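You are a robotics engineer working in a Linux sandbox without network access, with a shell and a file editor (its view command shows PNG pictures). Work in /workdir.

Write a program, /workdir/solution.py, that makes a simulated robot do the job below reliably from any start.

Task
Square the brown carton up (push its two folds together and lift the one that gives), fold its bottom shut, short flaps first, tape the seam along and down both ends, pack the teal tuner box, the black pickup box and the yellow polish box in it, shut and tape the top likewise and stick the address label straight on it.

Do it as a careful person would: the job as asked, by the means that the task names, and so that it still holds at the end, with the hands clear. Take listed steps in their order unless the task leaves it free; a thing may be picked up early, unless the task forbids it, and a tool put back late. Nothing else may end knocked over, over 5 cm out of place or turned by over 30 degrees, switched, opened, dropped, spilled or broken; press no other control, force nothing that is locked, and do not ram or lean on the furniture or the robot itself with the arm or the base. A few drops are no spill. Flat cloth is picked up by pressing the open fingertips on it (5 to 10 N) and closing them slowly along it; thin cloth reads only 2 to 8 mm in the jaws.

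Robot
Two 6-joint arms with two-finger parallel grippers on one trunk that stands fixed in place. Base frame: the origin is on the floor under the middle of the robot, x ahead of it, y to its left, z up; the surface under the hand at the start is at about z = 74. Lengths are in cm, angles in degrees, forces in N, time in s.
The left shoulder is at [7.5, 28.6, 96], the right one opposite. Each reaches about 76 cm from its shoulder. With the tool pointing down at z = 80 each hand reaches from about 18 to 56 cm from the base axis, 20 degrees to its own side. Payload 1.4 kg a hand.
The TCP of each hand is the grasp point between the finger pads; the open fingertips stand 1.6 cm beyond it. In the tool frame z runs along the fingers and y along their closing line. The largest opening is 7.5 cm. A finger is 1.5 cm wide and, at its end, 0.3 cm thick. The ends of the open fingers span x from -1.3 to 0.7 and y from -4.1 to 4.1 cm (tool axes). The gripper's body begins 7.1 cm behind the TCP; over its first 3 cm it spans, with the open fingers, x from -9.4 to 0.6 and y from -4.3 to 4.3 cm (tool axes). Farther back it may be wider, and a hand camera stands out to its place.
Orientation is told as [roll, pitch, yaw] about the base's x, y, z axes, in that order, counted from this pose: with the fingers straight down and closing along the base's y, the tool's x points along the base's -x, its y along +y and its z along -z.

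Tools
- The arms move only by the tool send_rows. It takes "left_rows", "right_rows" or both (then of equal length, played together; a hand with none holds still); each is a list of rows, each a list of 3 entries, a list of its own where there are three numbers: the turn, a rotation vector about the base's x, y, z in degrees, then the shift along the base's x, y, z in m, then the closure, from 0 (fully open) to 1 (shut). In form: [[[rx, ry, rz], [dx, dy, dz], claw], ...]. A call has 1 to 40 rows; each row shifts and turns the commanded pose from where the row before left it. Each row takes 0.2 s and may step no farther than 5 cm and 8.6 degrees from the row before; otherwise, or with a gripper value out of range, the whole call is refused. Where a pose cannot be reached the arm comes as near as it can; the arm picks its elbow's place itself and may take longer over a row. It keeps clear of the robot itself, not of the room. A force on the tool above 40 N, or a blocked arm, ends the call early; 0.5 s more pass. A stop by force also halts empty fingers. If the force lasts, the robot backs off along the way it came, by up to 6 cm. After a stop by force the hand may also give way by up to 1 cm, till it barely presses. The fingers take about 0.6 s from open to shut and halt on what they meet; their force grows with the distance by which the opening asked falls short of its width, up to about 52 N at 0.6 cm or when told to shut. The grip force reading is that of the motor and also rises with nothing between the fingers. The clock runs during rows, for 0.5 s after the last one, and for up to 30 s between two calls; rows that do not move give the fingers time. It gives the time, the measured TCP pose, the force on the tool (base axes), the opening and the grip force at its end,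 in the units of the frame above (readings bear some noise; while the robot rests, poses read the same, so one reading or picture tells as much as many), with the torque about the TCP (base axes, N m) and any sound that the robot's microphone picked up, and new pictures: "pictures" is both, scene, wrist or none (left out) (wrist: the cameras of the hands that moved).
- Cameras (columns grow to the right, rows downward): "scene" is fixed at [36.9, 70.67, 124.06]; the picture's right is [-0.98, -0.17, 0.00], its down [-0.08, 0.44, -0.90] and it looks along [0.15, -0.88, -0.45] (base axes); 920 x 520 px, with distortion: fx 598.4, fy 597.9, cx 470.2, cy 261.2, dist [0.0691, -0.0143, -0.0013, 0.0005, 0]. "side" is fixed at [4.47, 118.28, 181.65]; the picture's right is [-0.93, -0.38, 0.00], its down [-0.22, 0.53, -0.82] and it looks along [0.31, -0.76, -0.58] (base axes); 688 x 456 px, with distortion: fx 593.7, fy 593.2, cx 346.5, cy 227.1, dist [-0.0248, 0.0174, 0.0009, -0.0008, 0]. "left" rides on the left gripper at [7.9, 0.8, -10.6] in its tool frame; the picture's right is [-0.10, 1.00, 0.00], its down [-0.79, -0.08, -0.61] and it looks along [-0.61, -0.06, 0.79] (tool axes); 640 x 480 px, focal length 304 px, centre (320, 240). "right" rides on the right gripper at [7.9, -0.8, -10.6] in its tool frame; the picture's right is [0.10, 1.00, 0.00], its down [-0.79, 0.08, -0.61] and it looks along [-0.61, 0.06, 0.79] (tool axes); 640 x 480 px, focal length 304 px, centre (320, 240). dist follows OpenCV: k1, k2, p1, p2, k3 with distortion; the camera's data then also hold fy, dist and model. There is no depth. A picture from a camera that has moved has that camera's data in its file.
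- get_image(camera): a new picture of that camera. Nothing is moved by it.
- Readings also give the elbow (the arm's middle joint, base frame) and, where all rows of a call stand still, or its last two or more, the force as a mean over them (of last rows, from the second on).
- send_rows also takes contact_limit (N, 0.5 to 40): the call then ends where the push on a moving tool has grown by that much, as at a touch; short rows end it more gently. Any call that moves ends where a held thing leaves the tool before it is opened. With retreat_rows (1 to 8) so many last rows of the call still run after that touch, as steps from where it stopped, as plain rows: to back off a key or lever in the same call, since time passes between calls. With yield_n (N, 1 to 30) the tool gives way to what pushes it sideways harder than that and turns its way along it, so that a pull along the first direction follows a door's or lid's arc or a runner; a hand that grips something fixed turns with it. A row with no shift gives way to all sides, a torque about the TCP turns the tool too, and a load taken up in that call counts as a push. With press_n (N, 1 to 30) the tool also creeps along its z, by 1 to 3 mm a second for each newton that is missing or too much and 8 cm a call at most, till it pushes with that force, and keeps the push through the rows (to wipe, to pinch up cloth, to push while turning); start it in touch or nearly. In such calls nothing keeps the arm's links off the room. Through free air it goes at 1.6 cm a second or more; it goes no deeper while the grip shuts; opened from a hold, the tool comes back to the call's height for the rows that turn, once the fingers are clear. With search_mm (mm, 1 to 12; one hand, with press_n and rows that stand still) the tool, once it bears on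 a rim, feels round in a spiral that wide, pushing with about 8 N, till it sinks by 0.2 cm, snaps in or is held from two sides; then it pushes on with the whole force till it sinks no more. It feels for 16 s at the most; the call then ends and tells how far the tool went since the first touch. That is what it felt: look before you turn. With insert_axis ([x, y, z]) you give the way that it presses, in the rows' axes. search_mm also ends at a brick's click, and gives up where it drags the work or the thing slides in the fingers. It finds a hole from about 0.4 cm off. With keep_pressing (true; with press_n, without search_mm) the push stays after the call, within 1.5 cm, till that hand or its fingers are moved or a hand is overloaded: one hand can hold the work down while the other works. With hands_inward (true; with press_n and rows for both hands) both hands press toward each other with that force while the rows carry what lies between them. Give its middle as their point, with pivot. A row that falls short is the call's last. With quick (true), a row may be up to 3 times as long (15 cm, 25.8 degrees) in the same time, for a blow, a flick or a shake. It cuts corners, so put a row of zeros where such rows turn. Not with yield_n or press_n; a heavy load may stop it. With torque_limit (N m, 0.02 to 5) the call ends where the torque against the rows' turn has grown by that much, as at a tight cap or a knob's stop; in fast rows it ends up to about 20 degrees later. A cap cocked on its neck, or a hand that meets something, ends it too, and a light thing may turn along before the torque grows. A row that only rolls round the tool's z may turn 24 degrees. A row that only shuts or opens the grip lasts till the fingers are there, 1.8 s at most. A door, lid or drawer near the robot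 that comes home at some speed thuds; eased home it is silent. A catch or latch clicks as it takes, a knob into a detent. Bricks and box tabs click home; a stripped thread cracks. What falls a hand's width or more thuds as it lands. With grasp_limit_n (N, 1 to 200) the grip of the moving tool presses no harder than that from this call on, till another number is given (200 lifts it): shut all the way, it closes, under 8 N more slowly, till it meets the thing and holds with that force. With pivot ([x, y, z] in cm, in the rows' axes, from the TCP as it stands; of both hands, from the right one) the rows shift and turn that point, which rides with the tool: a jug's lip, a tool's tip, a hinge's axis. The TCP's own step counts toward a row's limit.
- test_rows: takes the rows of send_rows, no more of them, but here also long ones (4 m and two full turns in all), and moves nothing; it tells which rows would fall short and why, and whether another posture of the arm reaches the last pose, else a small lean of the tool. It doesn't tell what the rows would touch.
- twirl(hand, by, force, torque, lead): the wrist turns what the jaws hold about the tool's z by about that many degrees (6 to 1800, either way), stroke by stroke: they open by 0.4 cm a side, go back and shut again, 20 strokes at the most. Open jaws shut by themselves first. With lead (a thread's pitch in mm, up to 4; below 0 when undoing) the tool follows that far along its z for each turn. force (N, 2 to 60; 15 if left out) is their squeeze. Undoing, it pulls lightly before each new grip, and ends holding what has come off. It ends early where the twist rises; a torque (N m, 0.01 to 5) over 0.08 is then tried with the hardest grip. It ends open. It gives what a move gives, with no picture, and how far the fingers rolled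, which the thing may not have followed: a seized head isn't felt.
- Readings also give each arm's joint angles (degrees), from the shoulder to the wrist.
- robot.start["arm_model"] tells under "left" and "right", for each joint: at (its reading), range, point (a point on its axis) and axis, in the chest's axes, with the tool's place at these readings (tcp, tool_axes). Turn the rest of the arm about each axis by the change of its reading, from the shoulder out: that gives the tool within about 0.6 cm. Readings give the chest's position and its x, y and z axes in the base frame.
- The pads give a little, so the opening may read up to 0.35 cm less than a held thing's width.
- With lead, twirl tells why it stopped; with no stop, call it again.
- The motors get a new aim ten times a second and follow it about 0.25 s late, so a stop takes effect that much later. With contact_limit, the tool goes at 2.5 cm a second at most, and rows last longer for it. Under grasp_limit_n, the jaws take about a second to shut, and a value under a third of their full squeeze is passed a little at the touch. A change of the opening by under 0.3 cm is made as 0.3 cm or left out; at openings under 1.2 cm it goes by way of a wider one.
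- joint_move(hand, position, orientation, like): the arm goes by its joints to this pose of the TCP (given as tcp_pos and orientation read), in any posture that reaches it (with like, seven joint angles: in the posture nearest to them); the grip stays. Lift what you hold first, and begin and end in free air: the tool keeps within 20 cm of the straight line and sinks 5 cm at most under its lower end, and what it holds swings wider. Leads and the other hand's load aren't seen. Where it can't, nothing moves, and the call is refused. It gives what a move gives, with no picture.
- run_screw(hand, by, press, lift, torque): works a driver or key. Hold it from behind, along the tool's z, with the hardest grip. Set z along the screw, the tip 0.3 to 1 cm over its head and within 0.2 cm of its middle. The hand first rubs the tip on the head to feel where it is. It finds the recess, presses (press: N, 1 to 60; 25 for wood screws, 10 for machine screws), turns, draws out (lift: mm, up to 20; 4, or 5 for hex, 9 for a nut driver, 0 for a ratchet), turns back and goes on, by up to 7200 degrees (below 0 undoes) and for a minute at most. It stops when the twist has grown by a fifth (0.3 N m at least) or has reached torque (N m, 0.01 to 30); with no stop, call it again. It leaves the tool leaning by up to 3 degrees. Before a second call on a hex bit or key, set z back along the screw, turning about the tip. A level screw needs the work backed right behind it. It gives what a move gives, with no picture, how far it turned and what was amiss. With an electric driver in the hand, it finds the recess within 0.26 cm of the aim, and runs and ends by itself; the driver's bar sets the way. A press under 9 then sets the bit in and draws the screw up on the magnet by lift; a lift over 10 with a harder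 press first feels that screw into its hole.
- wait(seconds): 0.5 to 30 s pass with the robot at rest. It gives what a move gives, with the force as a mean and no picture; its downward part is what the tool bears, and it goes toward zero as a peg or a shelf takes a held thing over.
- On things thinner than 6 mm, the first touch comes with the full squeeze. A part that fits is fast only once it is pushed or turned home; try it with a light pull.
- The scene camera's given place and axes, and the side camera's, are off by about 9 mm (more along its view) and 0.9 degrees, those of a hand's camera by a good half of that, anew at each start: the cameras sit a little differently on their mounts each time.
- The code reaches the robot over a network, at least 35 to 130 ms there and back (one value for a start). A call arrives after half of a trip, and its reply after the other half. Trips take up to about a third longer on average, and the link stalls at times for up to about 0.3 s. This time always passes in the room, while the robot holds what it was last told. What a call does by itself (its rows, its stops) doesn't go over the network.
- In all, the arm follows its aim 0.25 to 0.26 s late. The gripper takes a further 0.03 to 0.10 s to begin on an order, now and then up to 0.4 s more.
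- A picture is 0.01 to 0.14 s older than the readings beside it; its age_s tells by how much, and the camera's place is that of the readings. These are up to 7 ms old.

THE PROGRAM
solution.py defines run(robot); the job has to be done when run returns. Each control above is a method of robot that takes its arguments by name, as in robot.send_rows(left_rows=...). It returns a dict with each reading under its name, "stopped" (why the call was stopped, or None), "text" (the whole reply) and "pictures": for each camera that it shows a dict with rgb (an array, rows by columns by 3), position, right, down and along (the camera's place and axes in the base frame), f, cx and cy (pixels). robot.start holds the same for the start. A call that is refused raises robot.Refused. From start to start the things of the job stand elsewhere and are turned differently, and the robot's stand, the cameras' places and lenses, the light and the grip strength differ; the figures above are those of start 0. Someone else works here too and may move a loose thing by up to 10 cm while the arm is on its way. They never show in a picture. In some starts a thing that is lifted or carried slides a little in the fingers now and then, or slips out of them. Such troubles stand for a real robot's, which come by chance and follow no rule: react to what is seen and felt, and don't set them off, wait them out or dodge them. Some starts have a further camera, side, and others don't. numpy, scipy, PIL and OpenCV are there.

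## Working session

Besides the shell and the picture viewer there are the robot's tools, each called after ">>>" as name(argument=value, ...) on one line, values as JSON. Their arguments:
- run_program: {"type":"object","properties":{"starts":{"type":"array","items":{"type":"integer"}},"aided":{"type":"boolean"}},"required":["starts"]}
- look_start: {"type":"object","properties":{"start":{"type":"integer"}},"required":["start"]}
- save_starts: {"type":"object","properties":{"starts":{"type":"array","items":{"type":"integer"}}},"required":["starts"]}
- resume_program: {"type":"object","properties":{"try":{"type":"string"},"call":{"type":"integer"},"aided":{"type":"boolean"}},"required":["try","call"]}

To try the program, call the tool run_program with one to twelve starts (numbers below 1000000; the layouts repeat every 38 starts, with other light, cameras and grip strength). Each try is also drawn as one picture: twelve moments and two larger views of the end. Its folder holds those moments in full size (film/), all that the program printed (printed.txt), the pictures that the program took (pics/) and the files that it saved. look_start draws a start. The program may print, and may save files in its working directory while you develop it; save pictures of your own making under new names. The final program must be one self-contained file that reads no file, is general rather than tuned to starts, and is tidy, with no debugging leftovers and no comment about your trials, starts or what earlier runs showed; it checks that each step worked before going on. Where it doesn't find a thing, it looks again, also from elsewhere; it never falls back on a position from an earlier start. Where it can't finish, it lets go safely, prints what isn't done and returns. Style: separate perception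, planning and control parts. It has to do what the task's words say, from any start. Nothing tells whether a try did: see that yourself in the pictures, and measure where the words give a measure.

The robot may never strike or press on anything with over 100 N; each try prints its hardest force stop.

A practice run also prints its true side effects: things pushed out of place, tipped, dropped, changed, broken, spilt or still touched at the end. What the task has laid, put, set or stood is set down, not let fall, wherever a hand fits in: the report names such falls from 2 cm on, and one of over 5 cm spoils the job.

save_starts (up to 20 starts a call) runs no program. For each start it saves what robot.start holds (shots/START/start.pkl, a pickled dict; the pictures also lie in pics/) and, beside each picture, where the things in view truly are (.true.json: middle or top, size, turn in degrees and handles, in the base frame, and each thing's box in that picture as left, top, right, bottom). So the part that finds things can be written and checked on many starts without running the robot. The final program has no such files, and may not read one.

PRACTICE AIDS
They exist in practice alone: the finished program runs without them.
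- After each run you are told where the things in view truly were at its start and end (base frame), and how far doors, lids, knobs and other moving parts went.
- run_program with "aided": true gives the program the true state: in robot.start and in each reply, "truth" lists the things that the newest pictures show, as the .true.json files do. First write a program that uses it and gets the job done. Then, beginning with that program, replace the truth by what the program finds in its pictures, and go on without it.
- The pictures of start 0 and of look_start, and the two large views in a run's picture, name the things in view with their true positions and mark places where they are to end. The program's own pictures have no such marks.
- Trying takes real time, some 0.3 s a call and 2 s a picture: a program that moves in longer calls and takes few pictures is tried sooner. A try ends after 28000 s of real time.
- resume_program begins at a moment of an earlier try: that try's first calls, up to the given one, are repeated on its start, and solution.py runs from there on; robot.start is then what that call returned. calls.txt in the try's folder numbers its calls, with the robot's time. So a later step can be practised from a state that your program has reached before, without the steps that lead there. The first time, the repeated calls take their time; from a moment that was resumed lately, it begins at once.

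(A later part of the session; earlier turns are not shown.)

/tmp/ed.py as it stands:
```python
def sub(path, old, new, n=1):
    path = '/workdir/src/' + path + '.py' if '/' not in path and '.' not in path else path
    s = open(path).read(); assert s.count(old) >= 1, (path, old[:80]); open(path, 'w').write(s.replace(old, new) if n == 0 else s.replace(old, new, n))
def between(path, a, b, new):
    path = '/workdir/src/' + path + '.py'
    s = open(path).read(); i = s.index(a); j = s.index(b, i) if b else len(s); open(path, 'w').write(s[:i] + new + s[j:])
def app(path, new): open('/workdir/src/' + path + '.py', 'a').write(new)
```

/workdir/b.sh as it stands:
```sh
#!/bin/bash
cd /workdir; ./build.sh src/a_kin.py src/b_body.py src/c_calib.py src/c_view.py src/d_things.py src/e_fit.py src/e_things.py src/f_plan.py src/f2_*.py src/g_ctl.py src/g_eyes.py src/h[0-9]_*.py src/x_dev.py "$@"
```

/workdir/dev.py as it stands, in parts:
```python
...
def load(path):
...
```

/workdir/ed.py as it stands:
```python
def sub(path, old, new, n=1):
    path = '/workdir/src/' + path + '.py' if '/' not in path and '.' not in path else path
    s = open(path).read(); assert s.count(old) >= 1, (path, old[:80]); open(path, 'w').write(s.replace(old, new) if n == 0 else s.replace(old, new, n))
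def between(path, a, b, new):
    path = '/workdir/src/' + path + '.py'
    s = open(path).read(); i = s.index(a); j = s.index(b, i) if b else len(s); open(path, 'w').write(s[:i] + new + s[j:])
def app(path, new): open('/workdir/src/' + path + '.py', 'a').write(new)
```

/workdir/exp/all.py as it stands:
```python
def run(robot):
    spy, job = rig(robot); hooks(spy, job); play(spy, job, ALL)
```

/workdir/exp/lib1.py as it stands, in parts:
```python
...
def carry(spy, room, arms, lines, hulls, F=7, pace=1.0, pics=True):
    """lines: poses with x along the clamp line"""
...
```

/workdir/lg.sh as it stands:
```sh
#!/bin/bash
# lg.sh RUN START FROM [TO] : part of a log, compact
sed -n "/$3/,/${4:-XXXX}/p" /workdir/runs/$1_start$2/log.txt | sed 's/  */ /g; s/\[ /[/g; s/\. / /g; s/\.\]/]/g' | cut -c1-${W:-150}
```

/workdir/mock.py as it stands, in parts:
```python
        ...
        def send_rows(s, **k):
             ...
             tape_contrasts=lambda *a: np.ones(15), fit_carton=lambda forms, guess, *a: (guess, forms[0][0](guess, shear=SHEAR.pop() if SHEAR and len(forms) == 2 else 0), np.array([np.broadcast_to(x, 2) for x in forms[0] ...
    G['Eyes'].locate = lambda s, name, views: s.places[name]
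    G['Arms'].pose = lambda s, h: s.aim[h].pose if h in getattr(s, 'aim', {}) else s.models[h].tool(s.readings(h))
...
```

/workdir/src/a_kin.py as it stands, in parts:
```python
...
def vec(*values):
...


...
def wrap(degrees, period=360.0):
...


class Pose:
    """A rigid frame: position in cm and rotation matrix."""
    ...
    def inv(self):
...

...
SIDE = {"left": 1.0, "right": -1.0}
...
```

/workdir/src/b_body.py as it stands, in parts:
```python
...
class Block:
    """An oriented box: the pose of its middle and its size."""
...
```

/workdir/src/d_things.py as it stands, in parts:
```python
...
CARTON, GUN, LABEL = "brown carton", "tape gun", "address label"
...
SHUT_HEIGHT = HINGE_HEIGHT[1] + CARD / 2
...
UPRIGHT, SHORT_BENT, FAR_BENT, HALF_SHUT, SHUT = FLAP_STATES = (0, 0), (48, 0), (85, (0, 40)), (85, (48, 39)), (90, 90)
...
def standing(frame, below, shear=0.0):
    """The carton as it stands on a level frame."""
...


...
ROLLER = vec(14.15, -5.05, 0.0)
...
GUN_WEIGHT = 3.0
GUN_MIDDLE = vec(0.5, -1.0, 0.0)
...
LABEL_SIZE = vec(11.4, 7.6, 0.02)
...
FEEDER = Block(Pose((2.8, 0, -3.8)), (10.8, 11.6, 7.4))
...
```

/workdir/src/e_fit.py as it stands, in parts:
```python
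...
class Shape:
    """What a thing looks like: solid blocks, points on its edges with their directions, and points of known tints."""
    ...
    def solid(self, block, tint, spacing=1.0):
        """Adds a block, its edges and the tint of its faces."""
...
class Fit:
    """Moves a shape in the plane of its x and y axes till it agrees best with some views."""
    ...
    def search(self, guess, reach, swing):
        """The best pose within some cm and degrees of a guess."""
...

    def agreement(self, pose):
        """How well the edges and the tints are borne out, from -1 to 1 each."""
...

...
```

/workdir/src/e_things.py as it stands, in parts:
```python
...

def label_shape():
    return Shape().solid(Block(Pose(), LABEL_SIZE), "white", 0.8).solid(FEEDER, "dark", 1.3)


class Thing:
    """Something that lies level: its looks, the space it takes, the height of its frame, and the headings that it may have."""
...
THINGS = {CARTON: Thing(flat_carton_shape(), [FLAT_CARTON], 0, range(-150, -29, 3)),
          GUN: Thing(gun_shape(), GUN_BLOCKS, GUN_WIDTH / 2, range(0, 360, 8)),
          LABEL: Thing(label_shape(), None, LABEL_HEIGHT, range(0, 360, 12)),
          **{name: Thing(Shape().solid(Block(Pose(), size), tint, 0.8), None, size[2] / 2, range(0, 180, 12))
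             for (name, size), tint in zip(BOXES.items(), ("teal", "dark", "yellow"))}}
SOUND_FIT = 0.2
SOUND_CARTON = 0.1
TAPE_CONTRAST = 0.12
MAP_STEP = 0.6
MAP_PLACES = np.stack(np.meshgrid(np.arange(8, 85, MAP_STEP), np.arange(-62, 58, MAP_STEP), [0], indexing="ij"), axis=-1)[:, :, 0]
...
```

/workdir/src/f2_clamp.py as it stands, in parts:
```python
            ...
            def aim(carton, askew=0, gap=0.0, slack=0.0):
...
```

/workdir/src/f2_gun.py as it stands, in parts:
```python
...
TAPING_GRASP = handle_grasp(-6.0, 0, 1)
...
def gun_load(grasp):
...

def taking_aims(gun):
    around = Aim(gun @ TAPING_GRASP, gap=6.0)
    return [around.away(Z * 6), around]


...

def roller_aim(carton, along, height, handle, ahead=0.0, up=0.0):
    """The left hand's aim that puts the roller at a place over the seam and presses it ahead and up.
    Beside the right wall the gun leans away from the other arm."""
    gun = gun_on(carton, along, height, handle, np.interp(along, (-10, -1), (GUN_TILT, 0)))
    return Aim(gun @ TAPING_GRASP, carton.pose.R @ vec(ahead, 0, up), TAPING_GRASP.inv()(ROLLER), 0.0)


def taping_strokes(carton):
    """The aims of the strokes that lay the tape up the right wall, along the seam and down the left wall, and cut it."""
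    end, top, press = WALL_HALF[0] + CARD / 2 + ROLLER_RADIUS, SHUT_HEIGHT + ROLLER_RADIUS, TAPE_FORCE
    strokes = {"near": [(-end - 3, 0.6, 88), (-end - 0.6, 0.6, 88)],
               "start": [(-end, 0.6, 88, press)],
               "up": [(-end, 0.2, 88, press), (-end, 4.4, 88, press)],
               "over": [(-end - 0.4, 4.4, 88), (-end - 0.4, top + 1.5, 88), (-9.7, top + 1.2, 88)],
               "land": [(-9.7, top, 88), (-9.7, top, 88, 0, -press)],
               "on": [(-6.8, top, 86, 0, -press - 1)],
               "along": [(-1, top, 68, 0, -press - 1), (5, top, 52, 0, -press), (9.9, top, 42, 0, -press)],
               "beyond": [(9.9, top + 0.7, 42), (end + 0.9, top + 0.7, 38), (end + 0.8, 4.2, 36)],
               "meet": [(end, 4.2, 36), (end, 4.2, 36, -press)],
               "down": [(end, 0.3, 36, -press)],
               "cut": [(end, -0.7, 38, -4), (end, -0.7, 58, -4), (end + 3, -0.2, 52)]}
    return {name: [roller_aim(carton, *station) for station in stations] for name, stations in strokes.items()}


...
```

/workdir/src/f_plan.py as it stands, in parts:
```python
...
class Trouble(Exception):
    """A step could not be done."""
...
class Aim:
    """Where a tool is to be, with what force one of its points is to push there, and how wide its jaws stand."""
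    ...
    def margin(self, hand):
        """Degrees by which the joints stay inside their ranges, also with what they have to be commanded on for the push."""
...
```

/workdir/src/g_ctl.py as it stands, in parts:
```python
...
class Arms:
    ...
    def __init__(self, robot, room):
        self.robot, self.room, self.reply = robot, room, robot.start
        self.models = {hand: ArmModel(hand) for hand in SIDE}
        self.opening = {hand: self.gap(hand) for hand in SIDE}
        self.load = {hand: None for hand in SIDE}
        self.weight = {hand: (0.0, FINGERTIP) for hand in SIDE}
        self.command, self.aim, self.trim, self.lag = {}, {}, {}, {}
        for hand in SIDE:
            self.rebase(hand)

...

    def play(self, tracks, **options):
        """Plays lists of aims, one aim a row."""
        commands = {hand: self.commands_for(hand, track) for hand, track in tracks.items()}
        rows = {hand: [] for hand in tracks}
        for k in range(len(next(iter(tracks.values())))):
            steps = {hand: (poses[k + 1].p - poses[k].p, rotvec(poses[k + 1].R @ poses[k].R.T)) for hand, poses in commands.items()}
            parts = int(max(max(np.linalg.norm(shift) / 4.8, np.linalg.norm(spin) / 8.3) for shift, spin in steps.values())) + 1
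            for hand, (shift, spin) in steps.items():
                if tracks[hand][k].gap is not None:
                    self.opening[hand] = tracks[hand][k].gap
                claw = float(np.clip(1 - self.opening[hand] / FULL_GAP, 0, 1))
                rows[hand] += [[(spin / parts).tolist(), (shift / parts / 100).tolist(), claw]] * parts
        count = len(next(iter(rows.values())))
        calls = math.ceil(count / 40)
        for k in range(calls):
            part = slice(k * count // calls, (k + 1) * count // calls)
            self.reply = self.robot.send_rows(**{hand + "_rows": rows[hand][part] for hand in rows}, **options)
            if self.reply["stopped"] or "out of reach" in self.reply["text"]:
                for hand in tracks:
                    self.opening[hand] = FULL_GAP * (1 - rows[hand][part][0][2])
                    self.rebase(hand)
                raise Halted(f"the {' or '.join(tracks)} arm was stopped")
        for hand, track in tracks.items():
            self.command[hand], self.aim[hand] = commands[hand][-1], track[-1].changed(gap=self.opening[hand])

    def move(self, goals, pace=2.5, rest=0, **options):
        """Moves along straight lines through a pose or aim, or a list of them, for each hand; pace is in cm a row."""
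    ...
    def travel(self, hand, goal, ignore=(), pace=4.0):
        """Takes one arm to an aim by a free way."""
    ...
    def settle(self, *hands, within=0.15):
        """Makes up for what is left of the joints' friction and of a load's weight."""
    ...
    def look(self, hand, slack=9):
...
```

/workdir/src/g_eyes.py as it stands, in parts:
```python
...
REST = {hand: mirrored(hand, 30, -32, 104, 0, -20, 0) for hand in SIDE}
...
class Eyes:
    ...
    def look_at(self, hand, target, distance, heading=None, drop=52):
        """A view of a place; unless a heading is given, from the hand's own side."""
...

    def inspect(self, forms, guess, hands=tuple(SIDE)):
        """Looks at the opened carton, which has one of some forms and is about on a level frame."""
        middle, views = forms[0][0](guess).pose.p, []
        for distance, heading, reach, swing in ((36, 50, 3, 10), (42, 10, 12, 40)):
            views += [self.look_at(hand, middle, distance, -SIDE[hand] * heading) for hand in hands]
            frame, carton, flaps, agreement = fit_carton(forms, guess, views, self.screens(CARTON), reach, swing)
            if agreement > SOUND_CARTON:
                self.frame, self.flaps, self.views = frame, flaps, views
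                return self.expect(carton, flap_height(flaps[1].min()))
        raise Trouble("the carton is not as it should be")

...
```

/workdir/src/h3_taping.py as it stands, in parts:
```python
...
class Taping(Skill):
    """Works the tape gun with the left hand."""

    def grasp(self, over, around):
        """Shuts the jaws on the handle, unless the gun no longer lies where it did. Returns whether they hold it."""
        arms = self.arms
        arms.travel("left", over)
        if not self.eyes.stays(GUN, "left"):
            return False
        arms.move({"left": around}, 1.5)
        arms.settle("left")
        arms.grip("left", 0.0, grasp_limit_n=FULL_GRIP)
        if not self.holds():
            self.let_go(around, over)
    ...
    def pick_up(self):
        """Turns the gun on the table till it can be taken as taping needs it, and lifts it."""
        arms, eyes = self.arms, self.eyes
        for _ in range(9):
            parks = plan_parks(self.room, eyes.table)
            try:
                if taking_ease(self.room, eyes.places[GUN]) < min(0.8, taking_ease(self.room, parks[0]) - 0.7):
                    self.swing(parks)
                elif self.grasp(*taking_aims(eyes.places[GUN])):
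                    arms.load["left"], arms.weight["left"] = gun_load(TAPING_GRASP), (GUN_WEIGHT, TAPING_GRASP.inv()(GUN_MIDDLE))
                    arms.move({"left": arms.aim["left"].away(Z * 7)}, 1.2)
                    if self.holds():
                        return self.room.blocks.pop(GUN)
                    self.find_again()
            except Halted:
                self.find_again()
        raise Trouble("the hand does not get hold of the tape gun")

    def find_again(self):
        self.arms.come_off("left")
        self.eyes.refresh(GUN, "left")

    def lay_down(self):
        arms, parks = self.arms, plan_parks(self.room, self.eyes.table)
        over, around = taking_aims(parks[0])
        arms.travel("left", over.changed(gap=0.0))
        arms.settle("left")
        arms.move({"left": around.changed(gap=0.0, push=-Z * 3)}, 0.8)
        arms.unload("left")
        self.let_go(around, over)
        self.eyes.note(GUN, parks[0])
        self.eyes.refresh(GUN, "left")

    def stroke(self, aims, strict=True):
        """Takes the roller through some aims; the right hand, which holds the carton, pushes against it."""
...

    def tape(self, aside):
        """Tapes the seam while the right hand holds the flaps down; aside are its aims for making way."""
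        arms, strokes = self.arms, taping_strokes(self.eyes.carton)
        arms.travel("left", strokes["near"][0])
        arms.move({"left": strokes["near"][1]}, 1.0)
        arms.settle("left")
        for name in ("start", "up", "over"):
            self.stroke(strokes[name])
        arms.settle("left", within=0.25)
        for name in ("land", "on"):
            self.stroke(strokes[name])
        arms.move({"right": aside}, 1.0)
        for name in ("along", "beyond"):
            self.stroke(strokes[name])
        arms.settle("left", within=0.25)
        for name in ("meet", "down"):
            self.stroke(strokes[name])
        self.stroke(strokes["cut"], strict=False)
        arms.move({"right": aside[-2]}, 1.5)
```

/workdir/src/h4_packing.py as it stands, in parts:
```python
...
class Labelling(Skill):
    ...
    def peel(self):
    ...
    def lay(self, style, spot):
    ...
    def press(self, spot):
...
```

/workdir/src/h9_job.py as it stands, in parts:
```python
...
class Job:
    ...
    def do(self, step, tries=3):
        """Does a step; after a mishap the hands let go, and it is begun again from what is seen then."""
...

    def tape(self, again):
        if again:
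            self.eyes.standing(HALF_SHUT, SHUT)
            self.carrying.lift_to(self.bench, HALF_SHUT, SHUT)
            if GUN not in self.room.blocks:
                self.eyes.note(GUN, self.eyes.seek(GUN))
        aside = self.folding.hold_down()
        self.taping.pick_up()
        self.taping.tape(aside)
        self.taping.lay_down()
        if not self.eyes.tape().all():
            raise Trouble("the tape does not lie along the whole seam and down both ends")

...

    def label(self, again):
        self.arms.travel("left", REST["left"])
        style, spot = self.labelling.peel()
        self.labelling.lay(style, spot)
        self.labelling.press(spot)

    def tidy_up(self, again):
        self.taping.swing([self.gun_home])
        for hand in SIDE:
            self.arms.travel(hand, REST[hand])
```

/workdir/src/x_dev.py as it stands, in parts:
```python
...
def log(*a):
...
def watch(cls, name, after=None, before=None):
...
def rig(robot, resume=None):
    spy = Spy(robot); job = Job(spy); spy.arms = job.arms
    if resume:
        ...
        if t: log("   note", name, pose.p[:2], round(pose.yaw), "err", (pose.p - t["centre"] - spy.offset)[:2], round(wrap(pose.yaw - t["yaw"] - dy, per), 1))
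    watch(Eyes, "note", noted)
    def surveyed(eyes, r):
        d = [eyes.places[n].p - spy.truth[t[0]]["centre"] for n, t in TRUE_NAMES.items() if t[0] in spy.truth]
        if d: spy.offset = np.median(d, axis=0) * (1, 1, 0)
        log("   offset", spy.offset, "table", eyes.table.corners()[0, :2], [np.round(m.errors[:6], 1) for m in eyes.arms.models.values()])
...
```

```bash
cd /workdir && cat > /tmp/p.py <<'E'
from ed import *
# sounds, refusals
sub('g_ctl','''        self.command, self.aim, self.trim, self.lag = {}, {}, {}, {}
''','''        self.command, self.aim, self.trim, self.lag, self.sounds = {}, {}, {}, {}, []
''')
sub('g_ctl','''            self.reply = self.robot.send_rows(**{hand + "_rows": rows[hand][part] for hand in rows}, **options)
            if self.reply["stopped"] or "out of reach" in self.reply["text"]:
''','''            if not self.send({hand + "_rows": rows[hand][part] for hand in rows}, options):
''')
sub('g_ctl','''    def play(self, tracks''','''    def send(self, rows, options):
        """Returns whether all the rows ran."""
        try:
            self.reply = self.robot.send_rows(**rows, **options)
        except self.robot.Refused:
            return False
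        self.sounds += (self.reply.get("heard") or "").replace(",", " ").split()
        return not self.reply["stopped"] and "out of reach" not in self.reply["text"]

    def play(self, tracks''')
# gun in hand
sub('g_eyes','''    def inspect(''','''    def grasp_on(self, name, hand, grasp):
        """The pose of the tool in the frame of a thing that it holds, about by a given grasp."""
        fit, tool = Fit(THINGS[name].shape, [self.arms.look(hand)]), self.arms.pose(hand)
        pose = fit.search(tool @ grasp.inv(), 2, 8)
        return pose.inv() @ tool if fit.agreement(pose)[0] > SOUND_FIT else grasp

    def inspect(''')
app('g_eyes','''
    def label(self):
        """Where the label lies on the shut carton, or None."""
        lid = self.carton.pose @ Pose(Z * SHUT_HEIGHT)
        views = []
        for hand in SIDE:
            views.append(self.look_at(hand, lid.p, 28, drop=65))
            fit = Fit(LOOSE_LABEL, views)
            pose = fit.search(lid, 6, 20)
            if min(fit.agreement(pose)) > SOUND_LABEL:
                return pose
        return None
''')
sub('e_things','''def label_shape():
    return Shape().solid(Block(Pose(), LABEL_SIZE), "white", 0.8).solid(FEEDER, "dark", 1.3)
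''','''def label_shape():
    return Shape().solid(Block(Pose(), LABEL_SIZE), "white", 0.8)
''')
sub('e_things','LABEL: Thing(label_shape(), None','LABEL: Thing(label_shape().solid(FEEDER, "dark", 1.3), None')
sub('e_things','SOUND_CARTON = 0.1\n','SOUND_CARTON = 0.1\nSOUND_LABEL = 0.05\n')
sub('g_eyes','Fit(LOOSE_LABEL, views)','Fit(label_shape(), views)')
sub('f2_gun','''def taking_aims(gun):
    around = Aim(gun @ TAPING_GRASP, gap=6.0)''','''def taking_aims(gun, grasp=TAPING_GRASP):
    around = Aim(gun @ grasp, gap=6.0)''')
sub('f2_gun','def roller_aim(carton, along,','def roller_aim(carton, grasp, along,')
sub('f2_gun','return Aim(gun @ TAPING_GRASP, carton.pose.R @ vec(ahead, 0, up), TAPING_GRASP.inv()(ROLLER), 0.0)','return Aim(gun @ grasp, carton.pose.R @ vec(ahead, 0, up), grasp.inv()(ROLLER), 0.0)')
sub('f2_gun','def taping_strokes(carton):','def taping_strokes(carton, grasp=TAPING_GRASP):')
sub('f2_gun','roller_aim(carton, *station)','roller_aim(carton, grasp, *station)')
sub('f2_gun','''(end + 3, -0.2, 52)]}''','''(end + 3, -0.2, 52)],
               "cut again": [(end + 0.5, 0.3, 46), (end, 0.3, 46, -5), (end, 0.3, 62, -5), (end + 3, 0.3, 52)]}''')
sub('h3_taping','''    """Works the tape gun with the left hand."""

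''','''    """Works the tape gun with the left hand."""

    held = TAPING_GRASP

''')
sub('h3_taping','''                    arms.load["left"], arms.weight["left"] = gun_load(TAPING_GRASP), (GUN_WEIGHT, TAPING_GRASP.inv()(GUN_MIDDLE))
''','''                    self.carry(TAPING_GRASP)
''')
sub('h3_taping','''    def find_again(self):''','''    def carry(self, grasp):
        self.held, self.arms.load["left"], self.arms.weight["left"] = grasp, gun_load(grasp), (GUN_WEIGHT, grasp.inv()(GUN_MIDDLE))

    def find_again(self):''')
sub('h3_taping','over, around = taking_aims(parks[0])','over, around = taking_aims(parks[0], self.held)')
between('h3_taping','    def tape(self',None,'''    def tape(self, aside):
        """Tapes the seam while the right hand holds the flaps down; aside are its aims for making way."""
        arms, carton = self.arms, self.eyes.carton
        arms.travel("left", taping_strokes(carton)["near"][0])
        self.carry(self.eyes.grasp_on(GUN, "left", TAPING_GRASP))
        strokes = taping_strokes(carton, self.held)
        if min(aim.margin("left") for aims in strokes.values() for aim in aims) < 0:
            raise Trouble("the tape gun has slid too far in the hand")
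        arms.move({"left": strokes["near"]}, 1.0)
        arms.settle("left")
        for name in ("start", "up", "over"):
            self.stroke(strokes[name])
        arms.settle("left", within=0.25)
        for name in ("land", "on"):
            self.stroke(strokes[name])
        arms.move({"right": aside}, 1.0)
        for name in ("along", "beyond"):
            self.stroke(strokes[name])
        arms.settle("left", within=0.25)
        for name in ("meet", "down"):
            self.stroke(strokes[name])
        self.cut(strokes)
        arms.move({"right": aside[-2]}, 1.5)

    def cut(self, strokes):
        """Tips the blade on to the tape till it is heard to part."""
        for name in ("cut", "cut again", "cut again"):
            self.stroke(strokes[name], strict=False)
            if [sound for sound in self.arms.sounds if sound in ("rip", "snap")][-1:] != ["rip"]:
                return
''')
between('h9_job','    def label(self','    def tidy_up','''    def label(self, again):
        eyes, labelling = self.eyes, self.labelling
        spot = eyes.standing(SHUT) and eyes.label() if again else None
        if spot is None:
            self.arms.travel("left", REST["left"])
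            style, spot = labelling.peel()
            labelling.lay(style, spot)
        labelling.press(spot)
        spot = eyes.label()
        if spot is None or abs(wrap(spot.yaw - eyes.carton.pose.yaw, 180)) > 8:
            raise Trouble("the label does not lie straight on the carton")

''')
app('h9_job','''

def run(robot):
    job = Job(robot)
    steps = [("finding the things", job.look_round), ("squaring the carton up", job.square_up), ("standing it on end", job.stand_up),
             ("folding its bottom", job.fold), ("taping its bottom", job.tape), ("turning it over", job.turn_over),
             ("packing the boxes", job.pack), ("folding its top", job.fold), ("taping its top", job.tape),
             ("sticking the label on", job.label), ("putting the tape gun back", job.tidy_up)]
    for k, (name, step) in enumerate(steps):
        try:
            job.do(step)
        except Trouble as trouble:
            print(f"Stopped while {name}: {trouble}. Not done: {', '.join(name for name, _ in steps[k:])}.")
            return
    print("The carton is packed, taped and labelled.")
''')
sub('x_dev','''    watch(Eyes, "note", noted)
''','''    watch(Eyes, "note", noted)
    watch(Eyes, "grasp_on", lambda eyes, r, name, hand, grasp: log("   in hand: roller off", (grasp @ r.inv())(ROLLER) - ROLLER, "turn", (grasp @ r.inv()).yaw))
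    watch(Eyes, "label", lambda eyes, r: log("   label seen", r and (eyes.carton.pose.inv()(r.p), round(wrap(r.yaw - eyes.carton.pose.yaw, 180), 1))))
''')
sub('mock.py','''    G['Eyes'].locate =''','''    G['Eyes'].grasp_on = lambda s, name, hand, grasp: grasp; G['Eyes'].label = lambda s: [s.look_at(h, s.carton.pose(0, 0, 5.3), 28, drop=65) for h in G['SIDE']] and s.carton.pose
    G['Eyes'].locate =''')
E
python3 /tmp/p.py && sed -i 's/spot = eyes.standing(SHUT) and eyes.label() if again else None/spot = None\n        if again:\n            eyes.standing(SHUT)\n            spot = eyes.label()/' src/h9_job.py && ./b.sh exp/e41.py exp/all.py && (SHEAR=12 WHY=1 timeout 570 ./m.sh 14 21 8 34 2>&1 | tail -30); grep -h "bench" /tmp/mock?/log{14,21,8,34}.txt; W=170 ./lg.sh 078 34 "== square_up" | head -70
```

```text
14  t 663 cpu 43 []
8  t 669 cpu 38 []
21 
  no room right 1.4 look_at
     0 [40.2 -6.8 95.4] {'other': 1.0} t 779 cpu 46 []
34  t 680 cpu 39 []
   bench [43.5 -1. ] 38 cpu 1.94
   bench [41.  2.] 38 cpu 1.31
   bench [41.  2.] 38 cpu 1.41
   bench [38.5  2. ] 43 cpu 2.12
   bench [43.5 -4. ] 36 cpu 0.95
   bench [43.5 -4. ] 36 cpu 1.23
   bench [41. -1.] 38 cpu 1.6
   bench [41. -1.] 38 cpu 1.71
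   bench [38.5  2. ] 43 cpu 2.42
== square_up from call 52 cpu 17
#53 t83 l [31 20.2 82.2] F3 g0.0 w 2.0 
#54 t85 r [30.9 -15.9 83.2] F2 g7.51 w 2.0 
 note brown carton [27.1 7.8] -87 err [0 -0] -0.5
 note brown carton [27 7.8] -87 err [0 -0] -0.3
#57 t87 l [31 19.9 74.8] F2 g0.0 r [30.9 -15.9 76.3] F3 g7.51 w 2.0 
#58 t88 l [31 19.9 74.6] F2 g0.0 r [30.9 -16 76.2] F3 g7.51 w 2.0 
#59 t89 l [31 19.9 74.6] F3 g0.0 r [30.9 -16 76.2] F2 g7.51 w 2.0 
#60 t89 r [31 -16 76.2] F1 g7.51 w 2.0 
#61 t95 l [40.6 19 74.9] F3 g0.0 r [40.3 -15.5 76.4] F2 g7.51 w 2.0 
#62 t97 l [40.5 20.1 82.7] F2 g0.0 r [40.3 -16.6 84.2] F2 g7.51 w 2.0 
 note brown carton [36.6 7.8] -87 err [8.4 -0.7] 0.7
#65 t99 l [29.7 15 90.1] F2 g0.0 w 2.0 
#67 t102 l [29 2.4 90.5] F4 g0.0 w 2.0 
 note brown carton [28.2 8.7] -88 err [0.1 0.1] -0.3
#69 t107 l [30.7 20.9 82.2] F3 g0.0 w 2.0 
#70 t108 r [28.7 -15.5 83 ] F2 g7.51 w 2.0 
 agree [29 51]
 note brown carton [28 8.6] -88 err [-0.1 0.1] 0.4
 note brown carton [28.2 8.7] -88 err [0.1 0.1] -0.3
#73 t111 l [30.8 20.6 74.7] F2 g0.0 r [28.9 -15.5 76.1] F3 g7.51 w 2.0 
#74 t116 l [38.7 19.5 74.8] F3 g0.0 r [36.8 -14.7 76.1] F3 g7.51 w 2.0 
#75 t118 l [38.5 20.8 82.6] F2 g0.0 r [36.7 -15.8 84.1] F2 g7.51 w 2.0 
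 note brown carton [36.2 8.7] -88 err [7.2 -0.8] -2.3
 agree [10 35]
#78 t120 l [29.3 15.6 89.9] F2 g0.0 w 2.0 
#80 t123 l [28.5 3.1 90.5] F3 g0.0 w 2.0 
 agree [32 61]
 note brown carton [29.1 9.5] -86 err [0.1 0 ] 0.1
#82 t128 l [29 21.4 82.2] F2 g0.0 w 2.0 
#83 t129 r [31.5 -14.6 83.2] F3 g7.51 w 2.0 
 agree [40 53]
 note brown carton [29 9.5] -86 err [-0.1 0 ] 0.3
 note brown carton [29.1 9.5] -86 err [0.1 0 ] 0.1
#86 t131 l [29.1 20.9 74.8] F1 g0.0 r [31.5 -14.5 76.2] F2 g7.51 w 2.0 
#87 t132 l [29 21 74.7] F2 g0.0 w 2.0 
#88 t133 l [29.3 21.1 74.6] F2 g0.0 w 2.0 
#89 t134 l [29.2 21.1 74.6] F2 g0.0 w 2.0 
#90 t139 l [37.1 20.4 74.9] F3 g0.0 r [39.1 -13.8 76.3] F1 g7.51 w 2.0 
#91 t141 l [36.9 21.6 82.7] F2 g0.0 r [39.2 -15 84.2] F2 g7.51 w 2.0 
 note brown carton [36.8 9.5] -86 err [6.4 -0.7] -0.9
 agree [12 40]
#94 t143 l [29.7 16.3 90 ] F2 g0.0 w 2.0 
#96 t146 l [29.4 3.9 90.5] F2 g0.0 w 2.0 
 agree [36 65]
 note brown carton [30.4 10.2] -85 err [-0.1 0 ] 0.4
#98 t150 l [32 22.4 82.5] F3 g0.0 w 2.0 
#99 t151 r [33.4 -13.7 83.2] F3 g7.51 w 2.0 
 agree [34 47]
 note brown carton [30.3 10.2] -84 err [-0.1 0 ] 0.6
 note brown carton [30.4 10.2] -85 err [-0.1 0 ] 0.4
#102 t154 l [32 22.1 75 ] F3 g0.0 r [33.3 -13.7 76.3] F3 g7.51 w 2.0 
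#103 t154 l [32.1 22.2 74.9] F1 g0.0 w 2.0 
#104 t155 l [32 22.3 74.8] F2 g0.0 w 2.0 
#105 t156 l [32.3 22.3 74.9] F2 g0.0 w 2.0 
#106 t160 l [39.2 21.5 75 ] F4 g0.0 r [40 -13.1 76.3] F3 g7.51 w 2.0 
#107 t162 l [38.9 22.8 82.9] F2 g0.0 r [40.1 -14.1 84.3] F2 g7.51 w 2.0 
 note brown carton [37.2 10.2] -85 err [6.9 -0.7] -1.6
 agree [10 19]
#110 t165 l [30 16.9 90.1] F2 g0.0 w 2.0 
#112 t168 l [29.7 4.7 90.6] F4 g0.0 w 2.0 
 agree [32 62]
 note brown carton [30.3 10.9] -83 err [-0 0] -0.0
#114 t172 l [31.8 23.2 82.3] F0 g0.0 w 2.0 
#115 t173 r [33.8 -12.9 83.2] F3 g7.51 w 2.0 
 agree [39 50]
 note brown carton [30.2 10.9] -83 err [-0.1 0.1] 0.1
 note brown carton [30.3 10.9] -83 err [-0 0] -0.0
#118 t175 l [31.7 22.8 74.8] F2 g0.0 r [33.9 -12.9 76.2] F3 g7.51 w 2.0 
#119 t176 l [31.7 23 74.6] F2 g0.0 r [33.8 -12.9 76.1] F2 g7.51 w 2.0 
```

```bash
cd /workdir && wc -l src/*.py && cat b.sh && cat build.sh
```

```text
   159 src/a_kin.py
    94 src/b_body.py
   183 src/c_calib.py
   101 src/c_view.py
   105 src/d_things.py
   100 src/e_fit.py
   181 src/e_things.py
    93 src/f2_asquare.py
   127 src/f2_boxes.py
   142 src/f2_clamp.py
   135 src/f2_flaps.py
   126 src/f2_gun.py
   198 src/f_plan.py
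   203 src/g_ctl.py
   175 src/g_eyes.py
   162 src/h1_carton.py
    99 src/h2_folding.py
   118 src/h3_taping.py
   117 src/h4_packing.py
   119 src/h9_job.py
   112 src/x_dev.py
  2849 total
#!/bin/bash
cd /workdir; ./build.sh src/a_kin.py src/b_body.py src/c_calib.py src/c_view.py src/d_things.py src/e_fit.py src/e_things.py src/f_plan.py src/f2_*.py src/g_ctl.py src/g_eyes.py src/h[0-9]_*.py src/x_dev.py "$@"
#!/bin/bash
# build.sh files... -> solution.py
cd /workdir; cat "$@" > solution.py; python3 -m py_compile solution.py
```

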